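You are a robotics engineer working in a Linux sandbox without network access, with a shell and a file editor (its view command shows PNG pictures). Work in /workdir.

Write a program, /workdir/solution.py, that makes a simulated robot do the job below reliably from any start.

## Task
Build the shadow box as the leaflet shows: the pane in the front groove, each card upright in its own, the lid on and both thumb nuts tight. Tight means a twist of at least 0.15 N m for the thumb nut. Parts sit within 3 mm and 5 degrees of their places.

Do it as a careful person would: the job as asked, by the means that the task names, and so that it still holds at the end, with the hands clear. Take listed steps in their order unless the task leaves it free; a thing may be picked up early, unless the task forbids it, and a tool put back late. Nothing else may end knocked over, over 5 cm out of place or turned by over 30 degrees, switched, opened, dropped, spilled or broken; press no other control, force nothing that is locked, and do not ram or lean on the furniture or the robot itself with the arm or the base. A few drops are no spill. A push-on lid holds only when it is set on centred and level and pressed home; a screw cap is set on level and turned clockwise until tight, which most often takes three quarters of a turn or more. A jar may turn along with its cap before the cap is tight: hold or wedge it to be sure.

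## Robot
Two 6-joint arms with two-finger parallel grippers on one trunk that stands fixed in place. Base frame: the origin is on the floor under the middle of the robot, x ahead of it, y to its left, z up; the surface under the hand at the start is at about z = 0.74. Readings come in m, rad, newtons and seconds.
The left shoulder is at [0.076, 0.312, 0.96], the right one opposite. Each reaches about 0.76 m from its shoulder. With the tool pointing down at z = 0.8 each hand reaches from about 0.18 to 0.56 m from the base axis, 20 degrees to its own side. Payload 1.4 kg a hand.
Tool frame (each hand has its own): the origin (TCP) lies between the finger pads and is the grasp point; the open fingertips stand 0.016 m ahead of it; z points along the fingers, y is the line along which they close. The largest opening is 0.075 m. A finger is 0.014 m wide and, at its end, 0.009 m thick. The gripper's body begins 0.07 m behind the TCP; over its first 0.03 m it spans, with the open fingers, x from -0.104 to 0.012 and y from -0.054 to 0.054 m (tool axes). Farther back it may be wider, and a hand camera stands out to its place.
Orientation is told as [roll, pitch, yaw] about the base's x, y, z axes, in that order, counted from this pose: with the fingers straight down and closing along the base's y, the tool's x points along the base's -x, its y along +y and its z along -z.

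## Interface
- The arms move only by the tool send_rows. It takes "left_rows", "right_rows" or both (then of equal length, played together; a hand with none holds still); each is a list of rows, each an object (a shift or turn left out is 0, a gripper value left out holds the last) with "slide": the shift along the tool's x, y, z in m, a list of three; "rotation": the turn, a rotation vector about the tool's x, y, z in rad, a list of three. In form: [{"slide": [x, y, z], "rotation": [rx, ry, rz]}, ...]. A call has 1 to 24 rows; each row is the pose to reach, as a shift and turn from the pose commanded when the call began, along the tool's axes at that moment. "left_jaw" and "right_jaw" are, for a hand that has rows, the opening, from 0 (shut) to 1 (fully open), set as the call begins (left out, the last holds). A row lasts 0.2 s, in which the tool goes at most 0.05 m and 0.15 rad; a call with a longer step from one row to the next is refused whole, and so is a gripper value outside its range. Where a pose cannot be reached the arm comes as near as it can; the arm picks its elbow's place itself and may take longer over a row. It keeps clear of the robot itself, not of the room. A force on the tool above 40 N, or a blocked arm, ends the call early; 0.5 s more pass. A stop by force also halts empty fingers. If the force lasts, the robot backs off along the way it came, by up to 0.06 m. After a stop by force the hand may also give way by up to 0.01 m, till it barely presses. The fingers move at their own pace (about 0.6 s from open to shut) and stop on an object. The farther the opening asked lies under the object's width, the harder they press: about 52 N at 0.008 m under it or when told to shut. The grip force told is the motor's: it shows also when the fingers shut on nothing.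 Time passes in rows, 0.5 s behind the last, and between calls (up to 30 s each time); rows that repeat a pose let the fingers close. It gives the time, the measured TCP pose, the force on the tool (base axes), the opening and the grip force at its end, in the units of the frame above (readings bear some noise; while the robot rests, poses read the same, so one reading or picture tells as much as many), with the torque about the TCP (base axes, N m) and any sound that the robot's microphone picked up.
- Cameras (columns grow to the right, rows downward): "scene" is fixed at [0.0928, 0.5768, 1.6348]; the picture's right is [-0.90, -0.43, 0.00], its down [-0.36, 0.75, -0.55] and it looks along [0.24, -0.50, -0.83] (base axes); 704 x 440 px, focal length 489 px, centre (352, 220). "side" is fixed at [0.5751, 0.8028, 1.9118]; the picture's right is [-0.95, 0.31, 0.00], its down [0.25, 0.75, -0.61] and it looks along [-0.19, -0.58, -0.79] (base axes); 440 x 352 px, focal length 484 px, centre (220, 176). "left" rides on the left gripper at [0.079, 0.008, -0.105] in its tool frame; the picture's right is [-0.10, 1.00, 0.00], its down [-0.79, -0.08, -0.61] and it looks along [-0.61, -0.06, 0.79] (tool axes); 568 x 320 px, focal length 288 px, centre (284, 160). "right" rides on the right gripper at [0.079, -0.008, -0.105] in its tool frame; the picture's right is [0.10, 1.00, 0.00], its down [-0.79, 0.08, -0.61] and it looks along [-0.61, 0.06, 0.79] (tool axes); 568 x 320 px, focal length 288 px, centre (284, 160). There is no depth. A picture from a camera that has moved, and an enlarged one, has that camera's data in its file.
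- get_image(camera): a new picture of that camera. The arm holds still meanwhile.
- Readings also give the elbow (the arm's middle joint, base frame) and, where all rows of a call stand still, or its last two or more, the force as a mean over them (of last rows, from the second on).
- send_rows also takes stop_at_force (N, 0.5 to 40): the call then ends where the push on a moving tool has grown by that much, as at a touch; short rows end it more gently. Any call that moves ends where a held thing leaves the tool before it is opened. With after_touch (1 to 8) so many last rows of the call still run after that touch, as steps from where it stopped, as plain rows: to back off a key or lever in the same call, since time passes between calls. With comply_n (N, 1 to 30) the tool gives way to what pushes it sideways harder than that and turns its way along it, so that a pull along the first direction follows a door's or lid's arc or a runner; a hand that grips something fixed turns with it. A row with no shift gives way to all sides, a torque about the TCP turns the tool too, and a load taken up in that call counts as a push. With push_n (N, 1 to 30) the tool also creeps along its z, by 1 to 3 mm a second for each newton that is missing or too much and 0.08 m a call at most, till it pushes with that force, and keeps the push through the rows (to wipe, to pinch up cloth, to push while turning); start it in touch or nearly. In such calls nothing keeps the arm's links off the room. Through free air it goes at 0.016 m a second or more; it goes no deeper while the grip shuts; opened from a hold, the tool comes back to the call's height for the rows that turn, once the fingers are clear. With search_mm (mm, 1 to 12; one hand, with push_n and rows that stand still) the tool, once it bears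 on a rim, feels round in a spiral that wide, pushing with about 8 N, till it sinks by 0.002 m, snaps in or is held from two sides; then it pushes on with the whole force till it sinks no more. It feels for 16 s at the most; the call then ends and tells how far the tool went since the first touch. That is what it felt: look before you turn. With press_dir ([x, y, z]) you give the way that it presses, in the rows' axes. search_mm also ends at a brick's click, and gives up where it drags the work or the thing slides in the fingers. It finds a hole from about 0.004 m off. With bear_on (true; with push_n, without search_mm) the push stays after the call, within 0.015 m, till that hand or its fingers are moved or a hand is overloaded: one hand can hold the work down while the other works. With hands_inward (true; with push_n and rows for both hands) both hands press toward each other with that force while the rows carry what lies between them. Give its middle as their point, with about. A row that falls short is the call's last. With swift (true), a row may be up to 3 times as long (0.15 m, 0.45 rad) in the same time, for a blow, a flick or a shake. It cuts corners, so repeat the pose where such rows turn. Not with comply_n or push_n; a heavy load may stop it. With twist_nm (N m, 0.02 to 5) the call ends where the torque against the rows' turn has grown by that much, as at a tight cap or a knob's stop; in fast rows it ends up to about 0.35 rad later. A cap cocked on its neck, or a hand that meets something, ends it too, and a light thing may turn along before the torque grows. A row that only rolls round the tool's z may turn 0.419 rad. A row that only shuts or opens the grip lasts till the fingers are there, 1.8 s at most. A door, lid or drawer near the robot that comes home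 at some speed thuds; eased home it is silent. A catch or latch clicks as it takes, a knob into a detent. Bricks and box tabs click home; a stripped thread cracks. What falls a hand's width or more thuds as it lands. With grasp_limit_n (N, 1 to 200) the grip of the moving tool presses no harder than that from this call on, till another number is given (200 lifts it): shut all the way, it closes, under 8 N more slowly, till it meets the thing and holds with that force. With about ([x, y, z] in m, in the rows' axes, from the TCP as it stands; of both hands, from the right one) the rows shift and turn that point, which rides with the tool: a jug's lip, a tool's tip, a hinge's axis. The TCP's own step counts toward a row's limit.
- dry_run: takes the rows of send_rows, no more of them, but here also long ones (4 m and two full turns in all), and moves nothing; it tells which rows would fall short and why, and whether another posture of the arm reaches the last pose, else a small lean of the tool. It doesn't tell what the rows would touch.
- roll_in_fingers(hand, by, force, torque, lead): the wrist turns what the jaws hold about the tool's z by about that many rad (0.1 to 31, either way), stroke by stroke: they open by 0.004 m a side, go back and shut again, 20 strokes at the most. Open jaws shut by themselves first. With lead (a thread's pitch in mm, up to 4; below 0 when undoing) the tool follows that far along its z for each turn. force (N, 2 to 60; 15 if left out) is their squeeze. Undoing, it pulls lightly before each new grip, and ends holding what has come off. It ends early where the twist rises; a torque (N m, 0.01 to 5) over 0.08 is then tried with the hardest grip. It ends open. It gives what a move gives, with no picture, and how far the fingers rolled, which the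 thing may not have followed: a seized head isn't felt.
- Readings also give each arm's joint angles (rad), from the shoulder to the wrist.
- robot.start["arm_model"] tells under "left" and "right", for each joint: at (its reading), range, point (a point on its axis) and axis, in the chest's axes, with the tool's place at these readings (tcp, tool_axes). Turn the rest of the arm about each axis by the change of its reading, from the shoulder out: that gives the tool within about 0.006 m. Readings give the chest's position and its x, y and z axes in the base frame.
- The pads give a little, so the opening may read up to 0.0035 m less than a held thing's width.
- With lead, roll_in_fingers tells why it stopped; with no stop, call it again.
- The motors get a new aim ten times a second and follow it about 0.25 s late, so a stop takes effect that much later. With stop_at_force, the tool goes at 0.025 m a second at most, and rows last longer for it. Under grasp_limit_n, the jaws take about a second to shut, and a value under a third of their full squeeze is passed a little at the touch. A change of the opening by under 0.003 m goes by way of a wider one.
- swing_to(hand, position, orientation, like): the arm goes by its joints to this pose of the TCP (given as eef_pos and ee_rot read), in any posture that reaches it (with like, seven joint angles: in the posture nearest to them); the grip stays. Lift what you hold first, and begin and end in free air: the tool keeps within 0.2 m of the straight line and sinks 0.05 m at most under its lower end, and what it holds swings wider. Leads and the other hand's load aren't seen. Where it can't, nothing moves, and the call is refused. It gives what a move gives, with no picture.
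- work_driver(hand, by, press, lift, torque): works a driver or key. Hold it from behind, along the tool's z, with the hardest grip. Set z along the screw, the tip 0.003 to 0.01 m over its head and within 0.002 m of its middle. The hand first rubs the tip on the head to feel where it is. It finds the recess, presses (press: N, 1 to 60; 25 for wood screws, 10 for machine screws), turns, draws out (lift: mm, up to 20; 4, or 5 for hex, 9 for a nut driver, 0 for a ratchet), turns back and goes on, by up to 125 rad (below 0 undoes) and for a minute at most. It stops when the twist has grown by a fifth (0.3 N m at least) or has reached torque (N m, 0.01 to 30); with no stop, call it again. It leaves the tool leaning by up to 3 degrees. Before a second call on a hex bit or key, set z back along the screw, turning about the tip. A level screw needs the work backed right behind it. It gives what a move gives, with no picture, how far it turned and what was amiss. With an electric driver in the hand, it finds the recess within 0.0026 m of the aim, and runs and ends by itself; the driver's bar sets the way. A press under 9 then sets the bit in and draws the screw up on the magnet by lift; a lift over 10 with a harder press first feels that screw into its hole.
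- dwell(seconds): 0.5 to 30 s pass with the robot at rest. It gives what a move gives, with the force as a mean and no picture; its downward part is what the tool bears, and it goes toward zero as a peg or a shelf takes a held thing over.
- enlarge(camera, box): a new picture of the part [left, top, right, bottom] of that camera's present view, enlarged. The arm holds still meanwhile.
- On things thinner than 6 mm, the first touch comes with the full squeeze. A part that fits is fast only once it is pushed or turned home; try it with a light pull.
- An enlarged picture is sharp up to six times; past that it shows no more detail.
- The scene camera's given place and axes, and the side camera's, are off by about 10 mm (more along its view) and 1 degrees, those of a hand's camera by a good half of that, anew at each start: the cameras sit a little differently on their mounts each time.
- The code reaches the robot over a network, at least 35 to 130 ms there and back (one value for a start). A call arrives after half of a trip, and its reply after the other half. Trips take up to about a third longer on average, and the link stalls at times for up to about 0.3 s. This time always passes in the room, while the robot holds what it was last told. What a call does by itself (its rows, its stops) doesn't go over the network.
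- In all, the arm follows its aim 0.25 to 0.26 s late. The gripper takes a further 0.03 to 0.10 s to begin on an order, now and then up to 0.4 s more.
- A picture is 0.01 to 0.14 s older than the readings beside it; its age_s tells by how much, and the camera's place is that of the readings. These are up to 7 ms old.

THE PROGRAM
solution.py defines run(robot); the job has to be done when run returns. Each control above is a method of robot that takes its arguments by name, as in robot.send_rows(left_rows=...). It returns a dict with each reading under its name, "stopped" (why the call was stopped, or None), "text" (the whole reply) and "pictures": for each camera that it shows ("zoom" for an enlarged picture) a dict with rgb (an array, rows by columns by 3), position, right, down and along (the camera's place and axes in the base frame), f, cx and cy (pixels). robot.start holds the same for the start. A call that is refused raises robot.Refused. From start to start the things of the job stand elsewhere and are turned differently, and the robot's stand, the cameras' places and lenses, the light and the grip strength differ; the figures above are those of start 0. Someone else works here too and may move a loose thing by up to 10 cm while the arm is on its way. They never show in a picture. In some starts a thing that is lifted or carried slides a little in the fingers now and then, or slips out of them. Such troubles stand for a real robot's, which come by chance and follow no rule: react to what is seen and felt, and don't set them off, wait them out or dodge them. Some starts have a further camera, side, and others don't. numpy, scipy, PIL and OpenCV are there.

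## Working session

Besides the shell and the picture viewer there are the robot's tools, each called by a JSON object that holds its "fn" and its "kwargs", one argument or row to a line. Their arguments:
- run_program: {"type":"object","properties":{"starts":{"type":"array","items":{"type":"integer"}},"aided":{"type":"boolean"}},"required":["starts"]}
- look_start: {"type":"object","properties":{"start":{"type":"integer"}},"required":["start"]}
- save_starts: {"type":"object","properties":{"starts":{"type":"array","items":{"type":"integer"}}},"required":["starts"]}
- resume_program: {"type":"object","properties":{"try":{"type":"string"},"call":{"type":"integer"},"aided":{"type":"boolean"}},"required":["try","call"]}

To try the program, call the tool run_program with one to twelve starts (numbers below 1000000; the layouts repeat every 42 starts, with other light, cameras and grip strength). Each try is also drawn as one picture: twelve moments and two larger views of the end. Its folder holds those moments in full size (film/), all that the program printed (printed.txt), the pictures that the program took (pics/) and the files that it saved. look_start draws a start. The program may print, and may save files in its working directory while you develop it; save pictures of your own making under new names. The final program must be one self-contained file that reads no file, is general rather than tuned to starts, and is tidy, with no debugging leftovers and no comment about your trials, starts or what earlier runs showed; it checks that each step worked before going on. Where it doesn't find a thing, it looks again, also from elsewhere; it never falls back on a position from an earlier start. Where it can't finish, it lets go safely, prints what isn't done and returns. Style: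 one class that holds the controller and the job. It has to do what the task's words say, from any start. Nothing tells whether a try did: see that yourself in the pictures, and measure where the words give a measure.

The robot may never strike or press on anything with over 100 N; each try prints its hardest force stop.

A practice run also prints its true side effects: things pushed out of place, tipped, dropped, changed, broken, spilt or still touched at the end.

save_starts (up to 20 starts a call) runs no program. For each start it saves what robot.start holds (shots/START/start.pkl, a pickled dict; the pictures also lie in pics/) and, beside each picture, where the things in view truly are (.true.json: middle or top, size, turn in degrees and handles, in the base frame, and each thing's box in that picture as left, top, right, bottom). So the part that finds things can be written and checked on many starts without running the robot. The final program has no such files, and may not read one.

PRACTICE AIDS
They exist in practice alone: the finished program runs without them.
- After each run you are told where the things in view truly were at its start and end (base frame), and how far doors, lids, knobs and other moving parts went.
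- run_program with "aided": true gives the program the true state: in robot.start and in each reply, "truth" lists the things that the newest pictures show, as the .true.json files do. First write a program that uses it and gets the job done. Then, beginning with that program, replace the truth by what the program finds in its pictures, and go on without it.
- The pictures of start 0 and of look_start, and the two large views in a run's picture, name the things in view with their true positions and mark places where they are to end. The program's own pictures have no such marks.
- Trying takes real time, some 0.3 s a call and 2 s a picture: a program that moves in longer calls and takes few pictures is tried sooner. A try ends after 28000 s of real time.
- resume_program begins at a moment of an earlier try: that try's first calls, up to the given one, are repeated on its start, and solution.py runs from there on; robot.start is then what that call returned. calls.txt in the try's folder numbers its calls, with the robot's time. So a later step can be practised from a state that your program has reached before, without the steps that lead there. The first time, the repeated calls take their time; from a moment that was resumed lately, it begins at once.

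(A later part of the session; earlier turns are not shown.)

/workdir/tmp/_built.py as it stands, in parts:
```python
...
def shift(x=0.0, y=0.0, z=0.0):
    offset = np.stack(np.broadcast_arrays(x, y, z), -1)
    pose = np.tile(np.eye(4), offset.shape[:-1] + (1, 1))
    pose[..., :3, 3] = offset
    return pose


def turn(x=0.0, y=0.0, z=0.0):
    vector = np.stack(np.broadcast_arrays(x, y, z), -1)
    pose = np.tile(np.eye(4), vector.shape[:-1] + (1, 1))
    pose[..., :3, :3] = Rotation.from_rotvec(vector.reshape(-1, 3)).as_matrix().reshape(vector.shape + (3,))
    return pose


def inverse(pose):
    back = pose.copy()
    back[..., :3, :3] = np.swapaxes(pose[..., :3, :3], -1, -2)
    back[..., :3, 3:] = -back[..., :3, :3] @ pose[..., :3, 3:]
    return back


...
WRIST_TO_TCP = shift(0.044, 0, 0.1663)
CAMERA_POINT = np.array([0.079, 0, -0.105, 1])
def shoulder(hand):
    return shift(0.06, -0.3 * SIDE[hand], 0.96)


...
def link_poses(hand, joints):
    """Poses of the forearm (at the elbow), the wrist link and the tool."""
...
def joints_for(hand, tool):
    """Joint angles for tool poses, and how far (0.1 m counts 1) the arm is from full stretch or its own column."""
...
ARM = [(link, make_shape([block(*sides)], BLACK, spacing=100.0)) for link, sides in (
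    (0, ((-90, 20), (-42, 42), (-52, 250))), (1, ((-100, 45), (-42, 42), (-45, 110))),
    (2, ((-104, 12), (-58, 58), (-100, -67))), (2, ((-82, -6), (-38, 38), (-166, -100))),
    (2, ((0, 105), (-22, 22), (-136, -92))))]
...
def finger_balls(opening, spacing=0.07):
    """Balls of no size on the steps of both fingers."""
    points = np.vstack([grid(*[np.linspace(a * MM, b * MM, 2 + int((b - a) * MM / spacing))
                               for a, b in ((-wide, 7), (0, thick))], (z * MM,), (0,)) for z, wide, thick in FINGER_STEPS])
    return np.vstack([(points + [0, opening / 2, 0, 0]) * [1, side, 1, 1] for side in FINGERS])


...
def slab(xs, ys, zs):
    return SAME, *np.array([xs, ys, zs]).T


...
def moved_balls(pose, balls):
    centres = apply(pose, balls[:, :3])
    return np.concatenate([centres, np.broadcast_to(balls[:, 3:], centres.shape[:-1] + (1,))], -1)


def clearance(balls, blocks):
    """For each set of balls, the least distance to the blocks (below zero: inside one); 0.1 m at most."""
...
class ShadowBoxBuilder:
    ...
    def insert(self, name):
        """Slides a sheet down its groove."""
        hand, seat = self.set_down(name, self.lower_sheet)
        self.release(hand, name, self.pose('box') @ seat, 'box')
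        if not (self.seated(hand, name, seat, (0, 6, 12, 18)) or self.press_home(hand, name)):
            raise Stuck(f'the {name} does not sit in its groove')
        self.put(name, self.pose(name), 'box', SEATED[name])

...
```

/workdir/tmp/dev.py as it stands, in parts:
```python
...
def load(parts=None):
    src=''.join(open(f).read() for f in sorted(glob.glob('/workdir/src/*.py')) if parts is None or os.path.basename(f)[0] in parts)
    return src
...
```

```bash
cd /workdir; cat src/d_parts.py | sed -n 60,125p; python - <<'E'
import pickle,re,collections
d=pickle.load(open('runs/039_start64/dry.pkl','rb'))
c=collections.Counter(re.sub(r'[\d.]+','#',t)[:260] for _,t in d)
for k,v in c.most_common(12): print(v,k)
E
```

```text
def holder_shape():
    rails = [block((-45, 45), (y + 2 * side, y + 8 * side), (HOLDER_BASE, 28)) for y in SLOTS for side in (-1, 1)]
    return make_shape([block((-45, 45), (-90, 90), (0, HOLDER_BASE))] + rails, PALE_WOOD)


def nut_shape():
    solids = [np.vstack([ring(12.7, 5), ring(12.7, NUT_HIGH)]), np.vstack([ring(8, 0, sides=12), ring(8, 5, sides=12)])]
    return make_shape(solids, BRASS, hole_rim(0, NUT_HIGH, 3.2), ring(26, 7, sides=40), spacing=2.0)


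def sheet_shape(colour, foot):
    thick = (-1.5, 1.5)
    if foot == SHEET_HIGH:
        return make_shape([block((-70, 70), thick, (0, SHEET_HIGH))], colour, spacing=3.0)
    bars = mirrored([block((60, 70), thick, (0, SHEET_HIGH))])
    return make_shape(bars + [block((-60, 60), thick, z) for z in ((0, foot), (90, SHEET_HIGH))], colour, spacing=3.0)


def leaflet_shape():
    """The foot of the leaflet, which stands out against the mat."""
    mat = np.vstack([grid(np.linspace(-195, 195, 14), (-8, -16), (0,)), grid((-222, 222), (0, 8, 16), (0,))])
    return make_shape([np.vstack([block((-210, 210), (0, 3), (0,)), block((-210, 210), (25.5, 28.5), (70,))])],
                      WHITE, outside=mat, spacing=10.0)


def finger_shape(side):
    cuts = [block(x, (0, side * thick), (z,)) for z, x, thick in (
        (15, (-5.9, 6.2), 2.6), (-14.1, (-27.1, 8.3), 6.2), (-30, (-36.6, 9), 12), (-50, (-50.6, 9.9), 19.4),
        (-57, (-69, 10.3), 21.5), (-70, (-100, 11), 21.5))]
    return make_shape([np.vstack(pair) for pair in zip(cuts, cuts[1:])], BLACK, spacing=2.0)


SHAPES = {name: sheet_shape(*look) for name, look in SHEETS.items()}
SHAPES.update(box=box_shape(), studs=studs_shape(), lid=lid_shape(), holder=holder_shape(), nut=nut_shape(),
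              leaflet=leaflet_shape())
SEATED = {name: sheet_shape(colour, SHEET_HIGH) for name, (colour, _) in SHEETS.items()}
FINGERS = {side: finger_shape(side) for side in (-1, 1)}
# Blocks round the rest of the arm, each with the link that carries it (forearm, wrist, tool).
ARM = [(link, make_shape([block(*sides)], BLACK, spacing=100.0)) for link, sides in (
    (0, ((-90, 20), (-42, 42), (-52, 250))), (1, ((-100, 45), (-42, 42), (-45, 110))),
    (2, ((-104, 12), (-58, 58), (-100, -67))), (2, ((-82, -6), (-38, 38), (-166, -100))),
    (2, ((0, 105), (-22, 22), (-136, -92))))]
TRUNK = make_shape([block((-200, 160), (-430, 430), (790, 865))], BLACK, spacing=1000.0)
# What a finger touches is a stack of blocks: where each begins along the tool, its width and its thickness.
FINGER_STEPS = ((16, 7, 9.5), (3.5, 31, 11), (-14, 55, 20), (-34, 80, 26), (-48.5, 97, 28))


def fingers(opening):
    return [(shape, shift(y=side * opening / 2)) for side, shape in FINGERS.items()]


def finger_balls(opening, spacing=0.07):
    """Balls of no size on the steps of both fingers."""
    points = np.vstack([grid(*[np.linspace(a * MM, b * MM, 2 + int((b - a) * MM / spacing))
                               for a, b in ((-wide, 7), (0, thick))], (z * MM,), (0,)) for z, wide, thick in FINGER_STEPS])
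    return np.vstack([(points + [0, opening / 2, 0, 0]) * [1, side, 1, 1] for side in FINGERS])


def arm_parts(hand, joints, opening):
    links = link_poses(hand, joints)
    return [(shape, links[link]) for link, shape in ARM] + [(shape, links[2] @ at) for shape, at in fingers(opening)]
596 every row is in reach
144 right hand would fall short: row # (row #: the arm would meet the robot's body; short by # m and # rad; no clear posture reaches the last pose from here)
52 right hand would fall short: row # (row #: the arm would meet the robot's body; short by # m and # rad; no clear posture reaches the last pose from here; it does with the tool turned by [-#, #, -#] rad about the base axes)
51 right hand would fall short: row # (row #: the arm would meet the robot's body; short by # m and # rad; no clear posture reaches the last pose from here; it does with the tool turned by [-#, #, #] rad about the base axes)
28 right hand would fall short: row # (row #: the arm would meet the robot's body; short by # m and # rad; no clear posture reaches the last pose from here; it does with the tool turned by [#, #, #] rad about the base axes)
17 right hand would fall short: row # (row #: the arm would meet the robot's body; short by # m and # rad; no clear posture reaches the last pose from here; it does with the tool turned by [#, #, -#] rad about the base axes)
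8 right hand would fall short: row # (row #: the arm would meet the robot's body; short by # m and # rad; no clear posture reaches the last pose from here; it does with the tool turned by [-#, -#, -#] rad about the base axes)
2 right hand would fall short: row # (row #: the arm would meet the robot's body; short by # m and # rad; another posture of the arm reaches the last pose)
1 right hand would fall short: row # (row #: joint # at its end (# is at the shoulder); short by # m and # rad; another posture of the arm reaches the last pose)
1 right hand would fall short: row # (row #: the arm would meet the robot's body; short by # m and # rad; no clear posture reaches the last pose from here; it does with the tool turned by [-#, -#, #] rad about the base axes)
```

```bash
cd /workdir; cat src/*.py > tmp/core.py; cat > tmp/dry1.py <<'E'
import sys; sys.path.insert(0,'tmp')
from core import *
import pickle,re
d=pickle.load(open('runs/039_start64/dry.pkl','rb'))
tools=np.array([t for t,_ in d]); 
bad=np.array(["robot's body" in t for _,t in d])
short=np.array([float(re.search(r'short by ([\d.]+) m',t).group(1)) if 'short by' in t else 0 for _,t in d])
hand='right'
joints,room=joints_for(hand,tools)
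trunk=[slab((-0.2, 0.16), (-0.43, 0.43), (0, 0.865))]
links=link_poses(hand,joints)
F={}
for i,(link,shape) in enumerate(ARM):
    F['arm%d'%i]=clearance(moved_balls(links[link],shape.balls),trunk)
F['fing']=clearance(moved_balls(links[2],finger_balls(0.044)),trunk)
F['col']=room/10
cam=(tools@CAMERA_POINT)[:,:3]
if __name__=='__main__':
    print(np.percentile(short[bad],[0,10,50,90,100]))
    for k,v in F.items(): print(k,'bad',np.percentile(v[bad],[0,10,50,90,100]).round(3),'ok',np.percentile(v[~bad],[0,2,10,50,90]).round(3))
    # bad ones by what
    m=np.min([F[k] for k in F if k!='col'],0)
    for lo,hi in ((-1,-0.01),(-0.01,0),(0,0.005),(0.005,0.01),(0.01,0.02),(0.02,0.03),(0.03,1)):
        print('trunk',lo,hi,end=': ')
        for l2,h2 in ((-1,-0.01),(-0.01,0),(0,0.005),(0.005,0.01),(0.01,0.02),(0.02,0.03),(0.03,1)):
            s=(m>=lo)&(m<hi)&(F['col']>=l2)&(F['col']<h2); print('%3d/%3d'%(bad[s].sum(),s.sum()),end=' ')
        print()
E
python tmp/dry1.py
```

```text
[0.003  0.006  0.015  0.0318 0.095 ]
arm0 bad [0.094 0.1   0.1   0.1   0.1  ] ok [0.1 0.1 0.1 0.1 0.1]
arm1 bad [0.017 0.053 0.092 0.1   0.1  ] ok [0.026 0.05  0.072 0.1   0.1  ]
arm2 bad [-0.025 -0.011  0.02   0.068  0.1  ] ok [-0.007 -0.001  0.01   0.046  0.1  ]
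arm3 bad [0.004 0.032 0.065 0.1   0.1  ] ok [0.019 0.033 0.054 0.093 0.1  ]
arm4 bad [-0.024  0.002  0.057  0.094  0.1  ] ok [-0.017 -0.008  0.01   0.08   0.1  ]
fing bad [-0.025 -0.02  -0.007  0.012  0.062] ok [-0.007 -0.002  0.003  0.019  0.045]
col bad [-0.019 -0.002  0.065  0.141  0.204] ok [-0.013  0.002  0.019  0.081  0.155]
trunk -1 -0.01:   8/  8   2/  3   0/  0   5/  6   5/  6  16/ 17 108/114 
trunk -0.01 0:   4/  4   5/  5   3/  3   2/  4   8/ 13   6/  7  91/135 
trunk 0 0.005:   1/  1   1/  2   0/  2   0/  1   0/  3   1/  6   5/ 71 
trunk 0.005 0.01:   3/  4   1/  1   0/  0   0/  1   2/  4   0/  4   1/ 68 
trunk 0.01 0.02:   2/  2   4/  6   0/  2   1/  4   4/  8   0/  8   5/153 
trunk 0.02 0.03:   0/  0   0/  3   0/  0   1/  3   0/  7   0/ 10   1/155 
trunk 0.03 1:   2/  3   3/  5   0/  2   1/  3   1/ 13   0/ 12   0/  8 
```

```bash
cd /workdir; cat > tmp/dry2.py <<'E'
exec(open('tmp/dry1.py').read().split("if __name__")[0])
m=np.min([F[k] for k in F if k!='col'],0)
sh=shoulder(hand)[:3,3]
s=(m>0.003)&((F['col']<0.03)|bad)
np.set_printoptions(precision=3,suppress=True,linewidth=200)
rows=sorted(np.flatnonzero(s),key=lambda i:F['col'][i])
for i in rows:
    if bad[i] or F['col'][i]<0.012:
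        print('BAD' if bad[i] else 'ok ',"%.3f"%short[i],'col %.3f m %.3f'%(F['col'][i],m[i]),'cam',cam[i]-[sh[0],sh[1],0],'tcp',tools[i,:3,3],'q',joints[i])
E
python tmp/dry2.py; grep -n "body\|out of reach" runs/038_start64/log.txt | head -20
```

```text
BAD 0.004 col -0.018 m 0.051 cam [0.055 0.016 1.02 ] tcp [ 0.201 -0.26   0.924] q [ 0.279 -0.408  2.357  1.087  1.571  0.005]
BAD 0.041 col -0.018 m 0.007 cam [0.057 0.    0.945] tcp [ 0.194 -0.37   0.864] q [-0.478 -0.502  2.651  0.734  1.639  0.254]
BAD 0.030 col -0.014 m 0.011 cam [0.056 0.025 0.927] tcp [ 0.202 -0.221  0.844] q [ 0.509 -0.367  2.669  0.597  1.559 -0.047]
ok  0.000 col -0.013 m 0.006 cam [0.053 0.033 0.893] tcp [ 0.185 -0.248  0.784] q [0.356 0.062 2.671 0.451 1.566 0.101]
BAD 0.047 col -0.012 m 0.010 cam [0.035 0.053 0.929] tcp [ 0.189 -0.265  0.838] q [ 0.221 -0.412  2.715  0.685  1.636  0.398]
BAD 0.004 col -0.011 m 0.020 cam [0.064 0.009 1.015] tcp [ 0.174 -0.335  0.902] q [-0.435 -0.285  2.409  1.124  1.541  0.273]
BAD 0.034 col -0.011 m 0.004 cam [0.064 0.001 0.934] tcp [ 0.198 -0.361  0.844] q [-0.441 -0.346  2.653  0.665  1.615  0.253]
BAD 0.022 col -0.011 m 0.007 cam [ 0.061 -0.021  0.979] tcp [ 0.185 -0.342  0.866] q [-0.318 -0.155  2.463  0.939  1.572 -0.01 ]
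ok  0.000 col -0.010 m 0.035 cam [0.063 0.014 1.029] tcp [ 0.185 -0.269  0.914] q [ 0.251 -0.22   2.316  1.179  1.573 -0.019]
BAD 0.014 col -0.010 m 0.060 cam [0.064 0.01  0.995] tcp [ 0.223 -0.267  0.911] q [ 0.198 -0.453  2.431  0.93   1.565 -0.025]
BAD 0.020 col -0.009 m 0.017 cam [ 0.065 -0.008  0.914] tcp [ 0.208 -0.345  0.819] q [-0.31  -0.179  2.663  0.54   1.583  0.103]
ok  0.000 col -0.009 m 0.013 cam [0.066 0.003 0.891] tcp [ 0.206 -0.313  0.789] q [-0.112  0.007  2.681  0.423  1.574  0.089]
BAD 0.033 col -0.009 m 0.033 cam [0.049 0.044 0.961] tcp [ 0.201 -0.251  0.868] q [ 0.296 -0.358  2.558  0.815  1.603  0.245]
BAD 0.036 col -0.009 m 0.014 cam [0.057 0.033 0.937] tcp [ 0.199 -0.302  0.84 ] q [-0.076 -0.311  2.651  0.704  1.604  0.329]
BAD 0.027 col -0.008 m 0.060 cam [ 0.067 -0.001  0.959] tcp [ 0.23  -0.315  0.879] q [-0.088 -0.442  2.56   0.746  1.584  0.045]
ok  0.000 col -0.007 m 0.025 cam [ 0.04  -0.055  0.97 ] tcp [ 0.195 -0.335  0.882] q [-0.22  -0.492  2.57   0.893  1.495 -0.413]
BAD 0.016 col -0.005 m 0.039 cam [0.056 0.042 0.987] tcp [ 0.206 -0.251  0.891] q [ 0.287 -0.352  2.455  0.931  1.594  0.209]
ok  0.000 col -0.004 m 0.026 cam [ 0.066 -0.025  0.915] tcp [ 0.221 -0.281  0.835] q [ 0.113 -0.384  2.718  0.543  1.483 -0.313]
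ok  0.000 col -0.004 m 0.042 cam [0.045 0.055 1.018] tcp [ 0.175 -0.187  0.923] q [ 0.767 -0.363  2.331  1.049  1.579  0.068]
BAD 0.016 col -0.003 m 0.005 cam [0.069 0.021 0.939] tcp [ 0.185 -0.259  0.822] q [ 0.327  0.051  2.516  0.753  1.574 -0.016]
BAD 0.015 col -0.003 m 0.016 cam [0.07  0.017 0.974] tcp [ 0.2   -0.331  0.873] q [-0.293 -0.312  2.512  0.892  1.587  0.31 ]
ok  0.000 col -0.002 m 0.011 cam [ 0.071 -0.016  0.995] tcp [ 0.181 -0.251  0.892] q [ 0.502 -0.374  2.478  1.017  1.562 -0.404]
BAD 0.019 col -0.002 m 0.008 cam [ 0.063 -0.037  0.948] tcp [ 0.191 -0.368  0.84 ] q [-0.463 -0.096  2.517  0.764  1.573 -0.041]
BAD 0.007 col -0.001 m 0.017 cam [0.065 0.036 0.907] tcp [ 0.205 -0.231  0.808] q [ 0.433 -0.072  2.634  0.5    1.575  0.048]
ok  0.000 col -0.000 m 0.039 cam [0.072 0.02  1.008] tcp [ 0.208 -0.316  0.908] q [-0.171 -0.332  2.382  1.04   1.585  0.268]
ok  0.000 col -0.000 m 0.021 cam [ 0.055 -0.051  1.014] tcp [ 0.179 -0.369  0.901] q [-0.448 -0.194  2.345  1.102  1.59  -0.171]
ok  0.000 col 0.000 m 0.042 cam [ 0.068 -0.033  1.01 ] tcp [ 0.206 -0.322  0.905] q [-0.086 -0.279  2.365  1.054  1.57  -0.224]
ok  0.000 col 0.003 m 0.037 cam [ 0.075 -0.022  1.038] tcp [ 0.18  -0.33   0.915] q [-0.21  -0.084  2.259  1.252  1.583 -0.042]
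ok  0.000 col 0.004 m 0.011 cam [0.064 0.046 1.002] tcp [ 0.185 -0.27   0.887] q [ 0.063 -0.195  2.415  1.056  1.525  0.327]
ok  0.000 col 0.005 m 0.017 cam [ 0.072 -0.034  0.979] tcp [ 0.199 -0.298  0.871] q [ 0.141 -0.238  2.484  0.926  1.583 -0.355]
BAD 0.010 col 0.005 m 0.026 cam [ 0.072 -0.036  0.945] tcp [ 0.205 -0.359  0.839] q [-0.371 -0.081  2.504  0.737  1.572 -0.057]
ok  0.000 col 0.007 m 0.005 cam [ 0.057 -0.059  0.94 ] tcp [ 0.182 -0.379  0.827] q [-0.49  -0.009  2.518  0.73   1.591 -0.201]
ok  0.000 col 0.007 m 0.061 cam [ 0.077 -0.029  0.974] tcp [ 0.233 -0.298  0.89 ] q [ 0.022 -0.39   2.484  0.827  1.506 -0.282]
ok  0.000 col 0.008 m 0.026 cam [0.07  0.043 1.017] tcp [ 0.182 -0.307  0.907] q [-0.278 -0.363  2.423  1.136  1.541  0.503]
ok  0.000 col 0.008 m 0.020 cam [ 0.083 -0.     0.989] tcp [ 0.19  -0.213  0.902] q [ 0.612 -0.458  2.469  0.943  1.479 -0.45 ]
ok  0.000 col 0.008 m 0.030 cam [0.07  0.044 1.027] tcp [ 0.18  -0.218  0.911] q [ 0.619 -0.134  2.264  1.16   1.576 -0.038]
ok  0.000 col 0.008 m 0.039 cam [ 0.082 -0.014  0.977] tcp [ 0.215 -0.335  0.869] q [-0.234 -0.133  2.41   0.895  1.569  0.042]
ok  0.000 col 0.009 m 0.010 cam [ 0.058 -0.061  0.959] tcp [ 0.194 -0.294  0.876] q [ 0.065 -0.563  2.626  0.889  1.427 -0.643]
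ok  0.000 col 0.009 m 0.019 cam [ 0.084 -0.003  1.022] tcp [ 0.181 -0.311  0.896] q [-0.146  0.011  2.287  1.201  1.547  0.065]
BAD 0.013 col 0.010 m 0.012 cam [0.035 0.077 0.891] tcp [ 0.197 -0.22   0.808] q [ 0.525 -0.262  2.772  0.415  1.687  0.483]
BAD 0.005 col 0.010 m 0.062 cam [0.083 0.015 0.961] tcp [ 0.231 -0.281  0.863] q [ 0.101 -0.192  2.468  0.779  1.575  0.052]
ok  0.000 col 0.010 m 0.016 cam [0.085 0.003 1.017] tcp [ 0.177 -0.251  0.898] q [ 0.61  -0.166  2.366  1.131  1.641 -0.349]
BAD 0.014 col 0.010 m 0.018 cam [0.05  0.069 0.939] tcp [ 0.192 -0.242  0.836] q [ 0.302 -0.199  2.605  0.709  1.583  0.433]
BAD 0.004 col 0.011 m 0.010 cam [0.053 0.068 0.969] tcp [ 0.191 -0.164  0.888] q [ 0.808 -0.359  2.474  0.761  1.594  0.083]
ok  0.000 col 0.012 m 0.025 cam [0.087 0.006 1.035] tcp [ 0.172 -0.314  0.907] q [-0.382 -0.031  2.301  1.257  1.464  0.257]
BAD 0.007 col 0.013 m 0.041 cam [0.078 0.041 0.933] tcp [ 0.23  -0.22   0.847] q [ 0.44  -0.23   2.562  0.59   1.58   0.039]
BAD 0.011 col 0.014 m 0.014 cam [0.052 0.072 0.953] tcp [ 0.198 -0.166  0.875] q [ 0.776 -0.347  2.524  0.678  1.612  0.14 ]
BAD 0.010 col 0.014 m 0.012 cam [0.057 0.069 0.942] tcp [ 0.195 -0.198  0.842] q [ 0.602 -0.126  2.516  0.694  1.583  0.212]
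BAD 0.006 col 0.017 m 0.012 cam [ 0.091 -0.007  0.936] tcp [ 0.21  -0.379  0.843] q [-0.528 -0.216  2.571  0.657  1.619  0.355]
BAD 0.008 col 0.018 m 0.009 cam [0.039 0.084 0.974] tcp [ 0.171 -0.287  0.891] q [ 0.095 -0.692  2.61   1.067  1.755  0.86 ]
BAD 0.043 col 0.061 m 0.019 cam [0.126 0.05  1.03 ] tcp [ 0.173 -0.274  0.901] q [-0.873 -0.656  2.717  1.243  1.166  1.177]
BAD 0.004 col 0.084 m 0.016 cam [0.149 0.055 0.979] tcp [ 0.171 -0.342  0.898] q [-0.343 -0.607  2.548  1.21   1.839  1.602]
BAD 0.023 col 0.087 m 0.022 cam [0.13  0.097 1.032] tcp [ 0.181 -0.236  0.905] q [-0.36  -0.663  2.679  1.167  1.192  1.458]
BAD 0.049 col 0.091 m 0.019 cam [0.134 0.099 1.027] tcp [ 0.174 -0.238  0.902] q [-0.298 -0.893  2.73   1.237  1.251  1.784]
BAD 0.003 col 0.092 m 0.015 cam [0.148 0.076 1.019] tcp [ 0.194 -0.27   0.897] q [-0.448 -0.554  2.624  1.115  1.309  1.407]
BAD 0.012 col 0.096 m 0.007 cam [ 0.145 -0.09   0.992] tcp [ 0.181 -0.314  0.888] q [ 0.238 -0.639  2.621  1.16   1.56  -1.644]
BAD 0.027 col 0.108 m 0.018 cam [0.153 0.101 1.012] tcp [ 0.184 -0.26   0.9  ] q [-0.152 -0.716  2.625  1.205  1.475  1.856]
584:498   906s   ! send_rows | right hand out of reach, approached as far as the arm can: row 14 (row 14: the arm would meet the robot's body; short by 0.017 m and 0.035 rad)
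597:504   916s   ! send_rows | right hand out of reach, approached as far as the arm can: row 13 (row 13: the arm would meet the robot's body; short by 0.026 m and 0.087 rad)
599:506   920s   ! send_rows | right hand out of reach, approached as far as the arm can: row 3 (row 3: the arm would meet the robot's body; short by 0.025 m and 0.087 rad)
601:509   924s   ! send_rows | right hand out of reach, approached as far as the arm can: row 3 (row 3: the arm would meet the robot's body; short by 0.026 m and 0.087 rad)
606:512   931s   ! send_rows | right hand out of reach, approached as far as the arm can: row 3 (row 3: the arm would meet the robot's body; short by 0.031 m and 0.087 rad)
608:515   935s   ! send_rows | right hand out of reach, approached as far as the arm can: row 3 (row 3: the arm would meet the robot's body; short by 0.028 m and 0.087 rad)
610:518   940s   ! send_rows | right hand out of reach, approached as far as the arm can: row 3 (row 3: the arm would meet the robot's body; short by 0.027 m and 0.087 rad)
615:521   946s   ! send_rows | right hand out of reach, approached as far as the arm can: row 3 (row 3: the arm would meet the robot's body; short by 0.024 m and 0.07 rad)
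617:524   951s   ! send_rows | right hand out of reach, approached as far as the arm can: row 3 (row 3: the arm would meet the robot's body; short by 0.027 m and 0.087 rad)
619:527   956s   ! send_rows | right hand out of reach, approached as far as the arm can: row 3 (row 3: the arm would meet the robot's body; short by 0.03 m and 0.105 rad)
624:530   963s   ! send_rows | right hand out of reach, approached as far as the arm can: row 3 (row 3: the arm would meet the robot's body; short by 0.025 m and 0.07 rad)
626:533   968s   ! send_rows | right hand out of reach, approached as far as the arm can: row 3 (row 3: the arm would meet the robot's body; short by 0.03 m and 0.087 rad)
628:536   972s   ! send_rows | right hand out of reach, approached as far as the arm can: row 3 (row 3: the arm would meet the robot's body; short by 0.027 m and 0.087 rad)
633:539   979s   ! send_rows | right hand out of reach, approached as far as the arm can: row 3 (row 3: the arm would meet the robot's body; short by 0.028 m and 0.087 rad)
635:542   984s   ! send_rows | right hand out of reach, approached as far as the arm can: row 3 (row 3: the arm would meet the robot's body; short by 0.029 m and 0.087 rad)
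637:545   989s   ! send_rows | right hand out of reach, approached as far as the arm can: row 3 (row 3: the arm would meet the robot's body; short by 0.027 m and 0.087 rad)
642:548   997s   ! send_rows | right hand out of reach, approached as far as the arm can: row 3 (row 3: the arm would meet the robot's body; short by 0.027 m and 0.087 rad)
644:551  1001s   ! send_rows | right hand out of reach, approached as far as the arm can: row 3 (row 3: the arm would meet the robot's body; short by 0.025 m and 0.087 rad)
646:554  1006s   ! send_rows | right hand out of reach, approached as far as the arm can: row 3 (row 3: the arm would meet the robot's body; short by 0.028 m and 0.087 rad)
```

```bash
cd /workdir; cat > tmp/dry3.py <<'E'
exec(open('tmp/dry1.py').read().split("if __name__")[0])
from scipy.optimize import differential_evolution
np.set_printoptions(precision=4,suppress=True,linewidth=200)
m=np.min([F[k] for k in F if k!='col'],0)
# samples: all ok ones; bad ones that are not explained by the trunk
use=(~bad)|((m>0.003)&(F['col']<0.04))
T=tools[use]; B=bad[use]; Q=joints[use]
edge=shift(short[use][B],0,0)@T[B]; Qe=joints_for(hand,edge)[0]
def model(p,T,Q):
    px,pz,py,ox,r,zc,zh=p
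    base=shoulder(hand)@turn(z=Q[:,0])
    pt=(inverse(base)@T@np.array([px,py,pz,1]))[:,:3]
    dz=np.maximum(abs(pt[:,2]-zc)-zh,0)
    return np.sqrt((pt[:,0]-ox)**2+pt[:,1]**2+dz**2)-r
def cost(p):
    c=model(p,T,Q); e=model(p,edge,Qe)
    return np.logaddexp(0,np.where(B,c,-c)/0.002).sum()+np.log1p((e/0.003)**2).sum()*0.5
r=differential_evolution(cost,[(0.05,0.12),(-0.15,-0.07),(-0.02,0.02),(-0.04,0.05),(0.03,0.12),(-0.1,0.1),(0,0.1)],seed=1,maxiter=150,tol=1e-4)
print(r.x,r.fun); c=model(r.x,T,Q)
print('bad',np.sort(c[B])); print('ok',np.sort(c[~B])[:30]); print('edge',np.sort(model(r.x,edge,Qe)))
# trunk
for k in ('arm2','arm4','fing'):
    others=np.min([F[j] for j in F if j not in (k,'col')],0)
    s=(others>0.004)&(F['col']>0.03)&(joints[:,1]>-0.55)
    print(k,[ '%d/%d'%(bad[s&(F[k]>=a)&(F[k]<a+0.004)].sum(),(s&(F[k]>=a)&(F[k]<a+0.004)).sum()) for a in np.arange(-0.02,0.012,0.004)])
s=(m>0.003)&(F['col']>0.04)&(joints[:,1]<-0.5)
wr=(tools@inverse(WRIST_TO_TCP))[:,:3,3]-shoulder(hand)[:3,3]
for i in sorted(np.flatnonzero(s),key=lambda i:np.linalg.norm(wr[i,:2])): print(bad[i],short[i],joints[i],wr[i],np.linalg.norm(wr[i,:2]).round(3))
E
python tmp/dry3.py | head -60
```

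```text
[ 0.0826 -0.1268 -0.0141 -0.004   0.0864  0.0117  0.0025] 32.4627892692517
bad [-0.0411 -0.0325 -0.0306 -0.0303 -0.0294 -0.0252 -0.0222 -0.0204 -0.0163 -0.0157 -0.0123 -0.0114 -0.011  -0.0091 -0.0077 -0.0066 -0.006  -0.0047 -0.0033 -0.0033 -0.0031 -0.0021 -0.0016 -0.001
  0.0013  0.0016  0.0056]
ok [-0.0046 -0.0035 -0.0026 -0.0019 -0.0018 -0.0014 -0.0004 -0.      0.      0.0001  0.0014  0.0014  0.0032  0.0034  0.0049  0.0052  0.0052  0.0054  0.006   0.006   0.0062  0.0071  0.0082  0.0084
  0.009   0.01    0.0104  0.0104  0.0105  0.0107]
edge [-0.0061 -0.0031 -0.0026 -0.0017 -0.0003 -0.0001  0.0009  0.0011  0.0011  0.0012  0.0012  0.0014  0.0017  0.0023  0.0025  0.0026  0.0033  0.004   0.0042  0.0044  0.0056  0.006   0.0062  0.0062
  0.0063  0.0082  0.0105]
arm2 ['0/0', '0/0', '0/0', '0/2', '0/5', '0/11', '0/11', '0/10']
arm4 ['1/1', '1/4', '1/3', '0/2', '0/2', '0/8', '0/11', '0/12']
fing ['16/16', '16/16', '19/19', '31/34', '21/38', '2/28', '0/39', '0/46']
True 0.049 [-0.2976 -0.893   2.7299  1.2367  1.2514  1.7842] [ 0.0684 -0.021   0.0852] 0.072
True 0.043 [-0.873  -0.6558  2.7169  1.2427  1.1664  1.1766] [ 0.0588 -0.0701  0.0738] 0.091
True 0.027 [-0.1517 -0.7162  2.6245  1.2051  1.4746  1.8558] [ 0.0987 -0.0151  0.1006] 0.1
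True 0.023 [-0.3602 -0.6631  2.6789  1.1675  1.1923  1.4584] [ 0.0949 -0.0357  0.0828] 0.101
True 0.012 [ 0.2383 -0.6388  2.6211  1.1601  1.5604 -1.6443] [0.1079 0.0262 0.0949] 0.111
False 0.0 [ 0.2809 -0.5862  2.5064  1.3166  1.8515  1.9028] [0.113  0.0326 0.1188] 0.118
True 0.004 [-0.3432 -0.6073  2.5477  1.2095  1.8392  1.6021] [ 0.1119 -0.04    0.1102] 0.119
True 0.003 [-0.4476 -0.5542  2.6239  1.1147  1.3093  1.4069] [ 0.1098 -0.0527  0.086 ] 0.122
False 0.0 [-0.4755 -0.5671  2.562   1.158   1.7435  1.6365] [ 0.1114 -0.0574  0.1025] 0.125
False 0.0 [ 0.2283 -0.5465  2.5422  1.1625  1.729   1.6758] [0.1262 0.0293 0.1052] 0.13
False 0.0 [ 0.3602 -0.5448  2.536   1.1437  1.8317  1.5445] [0.1234 0.0465 0.1066] 0.132
False 0.0 [ 0.4697 -0.5034  2.6393  0.9977  1.8191 -1.6035] [0.118  0.0599 0.0767] 0.132
False 0.0 [ 0.3426 -0.5109  2.6011  1.0616  1.6395 -1.4239] [0.1249 0.0445 0.0868] 0.133
False 0.0 [ 0.3825 -0.5197  2.5209  1.1239  1.705   1.4477] [0.1279 0.0514 0.1075] 0.138
False 0.0 [ 0.2066 -0.507   2.6056  0.9837  1.4167  1.9401] [0.1351 0.0283 0.0854] 0.138
False 0.0 [-0.7749 -0.5123  2.5137  1.1289  1.6039  1.2431] [ 0.0994 -0.0973  0.1084] 0.139
```

```bash
cd /workdir; cat tmp/pl.py; cat tmp/t2.py; cat tmp/mc.py; cat tmp/ed.py
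```

```text
"""planning only, on every layout: merits and hover heights"""
exec(open('/workdir/tmp/off.py').read())
runs = {}
for run in sorted(glob.glob('/workdir/runs/02[5-7]_start*') + glob.glob('/workdir/runs/030_start*') + glob.glob('/workdir/runs/0[4-9]?_start*')):
    if os.path.exists(run + '/log.txt') and '==  survey' in open(run + '/log.txt').read(): runs[int(run.split('start')[-1]) % 42] = run
for k, run in sorted(runs.items())[int(sys.argv[1])::2]:
    b = builder(run); b.restore(b.replay.states[min(b.replay.states)]); out = []
    def shove(name, plan):
        b.put(name, plan[2]); out.append(f'<{name[0]}>')
    b.shove = shove; t = time.process_time()
    for name in STEPS:
        b.arrange()
        try: hand, grip, seats = b.choose(name, [])
        except Stuck as e: out.append('STUCK'); break
        tool = b.pose(name) @ grip; table = b.options(name)[list(SIDE).index(hand)]
        g = [np.allclose(grip, x) for x in KINDS[name].grips].index(True)
        ok = [any(np.allclose(s, x) for x in seats) for s in KINDS[name].seats]
        hov = (b.raised(hand, tool, HOVER)[2, 3] - tool[2, 3]) * 1e3
        out.append(f'{hand[0]}{table[ok, g].max() * 100:.0f}/{np.degrees(np.arcsin(grip[2, 0])):.0f}' + (f'!{hov:.0f}' if hov < 50 else ''))
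        b.put(name, b.pose('box') @ seats[0], 'box'); b.done.append(name)
    print(k, ' '.join(out), f'{time.process_time() - t:.0f}s', flush=True)
exec(open('/workdir/tmp/off.py').read())
run, what, x, y = sys.argv[1], sys.argv[2], float(sys.argv[3]), float(sys.argv[4]); run = '/workdir/runs/' + run
ls = [l for l in open(run + '/log.txt') if '==  before ' + what in l]
b = builder(run); n = int(ls[0].split()[0]); b.restore(b.replay.states[n]); b.now = [c[3] for c in b.replay.calls if c[0] <= n and 'left_joint angles' in c[3]][-1]
p = b.pose(what).copy(); p[:2, 3] = x, y; b.put(what, p); self = b; name = what
for k in b.things:
    if b.things[k].on is None: print(k, b.pose(k)[:2, 3], round(yaw_of(b.pose(k)) / DEG))
for hand in SIDE:
    kind, pose = KINDS[name], self.pose(name)
    tools, trunk = pose @ kind.grips, self.room[1:2]
    joints = joints_for(hand, tools)[0]
    balls, as_read = (arm_balls(hand, angles, kind.opening) for angles in (joints, joints - self.offsets[hand]))
    things = blocks_of(self.placed(['leaflet', *self.family('box'), *STEPS[:STEPS.index(name) + 1]]))
    T = np.array([self.ease(hand, pose, LIFT, kind.grips), 20 * clearance(balls, things), 10 * clearance(balls, self.fixtures()[2:]) - 0.04, 8 * clearance(as_read, trunk) + 0.05, 12 * clearance(as_read[:, -len(finger_balls(0)):], trunk) - 0.1, 20 * clearance(balls, [(b.pose('box'), *BOX_BOUNDS)]) + .05, self.ease(hand, b.pose('box') @ kind.seats, kind.moves, kind.grips).max(0)]).T
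    print(hand, 'ease things fixt trunk trunkf box place')
    for i in np.argsort(-T.min(1))[:6]: print('  ', round(yaw_of(tools[i] @ DOWN) / DEG), round(np.degrees(np.arcsin(kind.grips[i][2, 0]))), fmt(T[i], 1, 2))
exec(open('/workdir/tmp/off.py').read())
rng = np.random.default_rng(1); what = sys.argv[1]; res = []; relays = []
for run in sorted(glob.glob('/workdir/runs/030_start*') + glob.glob('/workdir/runs/034_start*')):
    log_ = open(run + '/log.txt').read()
    ls = [l for l in log_.split('\n') if '==  before ' + what in l]
    if not ls: continue
    b = builder(run); n = int(ls[0].split()[0]); b.restore(b.replay.states[n]); b.now = [x[3] for x in b.replay.calls if x[0] <= n and 'left_joint angles' in x[3]][-1]
    p0 = b.pose(what); out = []; sh = b.things[what].shape
    blocks = b.obstacles([what])[1:]; balls = np.c_[sparse(sh.points, 60), np.zeros(60)]
    while len(out) < int(sys.argv[2]):
        r, a = rng.uniform(0.04, 0.1), rng.uniform(0, 7); p = shift(r * np.cos(a), r * np.sin(a)) @ p0
        c = clearance(moved_balls(p, balls), blocks)
        if c < 0.015 or p[0, 3] < 0.18: continue
        b.put(what, p)
        plan = b.plan_part(what)
        if plan: b.put(what, plan[2]); relays.append(1)
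        try:
            hand, grip, seats = b.choose(what); ends = np.isin(KINDS[what].seats[:, 0, 3].round(3), seats[:, 0, 3].round(3)); m = b.options(what)[:, ends].max()
        except Stuck: m = -1
        out.append((m, c, *p[:2, 3], clearance(moved_balls(p, balls), blocks_of([(SHAPES['box'], b.pose('box'))]))))
    out = np.array(out); res.append(out)
    print(run[-11:], (out[:, 0] < -0.15).mean(), (out[:, 0] < 0).mean(), [fmt(o[1:], 1e3, 0) for o in out if o[0] < -0.15][:3])
r = np.vstack(res); print('relays', len(relays), 'of', len(r), 'stuck', (r[:, 0] < -0.15).mean(), 'neg', (r[:, 0] < 0).mean())
def sub(p, a, b):
    p = '/workdir/' + p; s = open(p).read(); assert s.count(a) == 1, (p, a, s.count(a)); open(p, 'w').write(s.replace(a, b))
def between(p, a, b, new):
    p = '/workdir/' + p; s = open(p).read(); i = s.index(a); j = s.index(b, i); open(p, 'w').write(s[:i] + new + s[j:])
```

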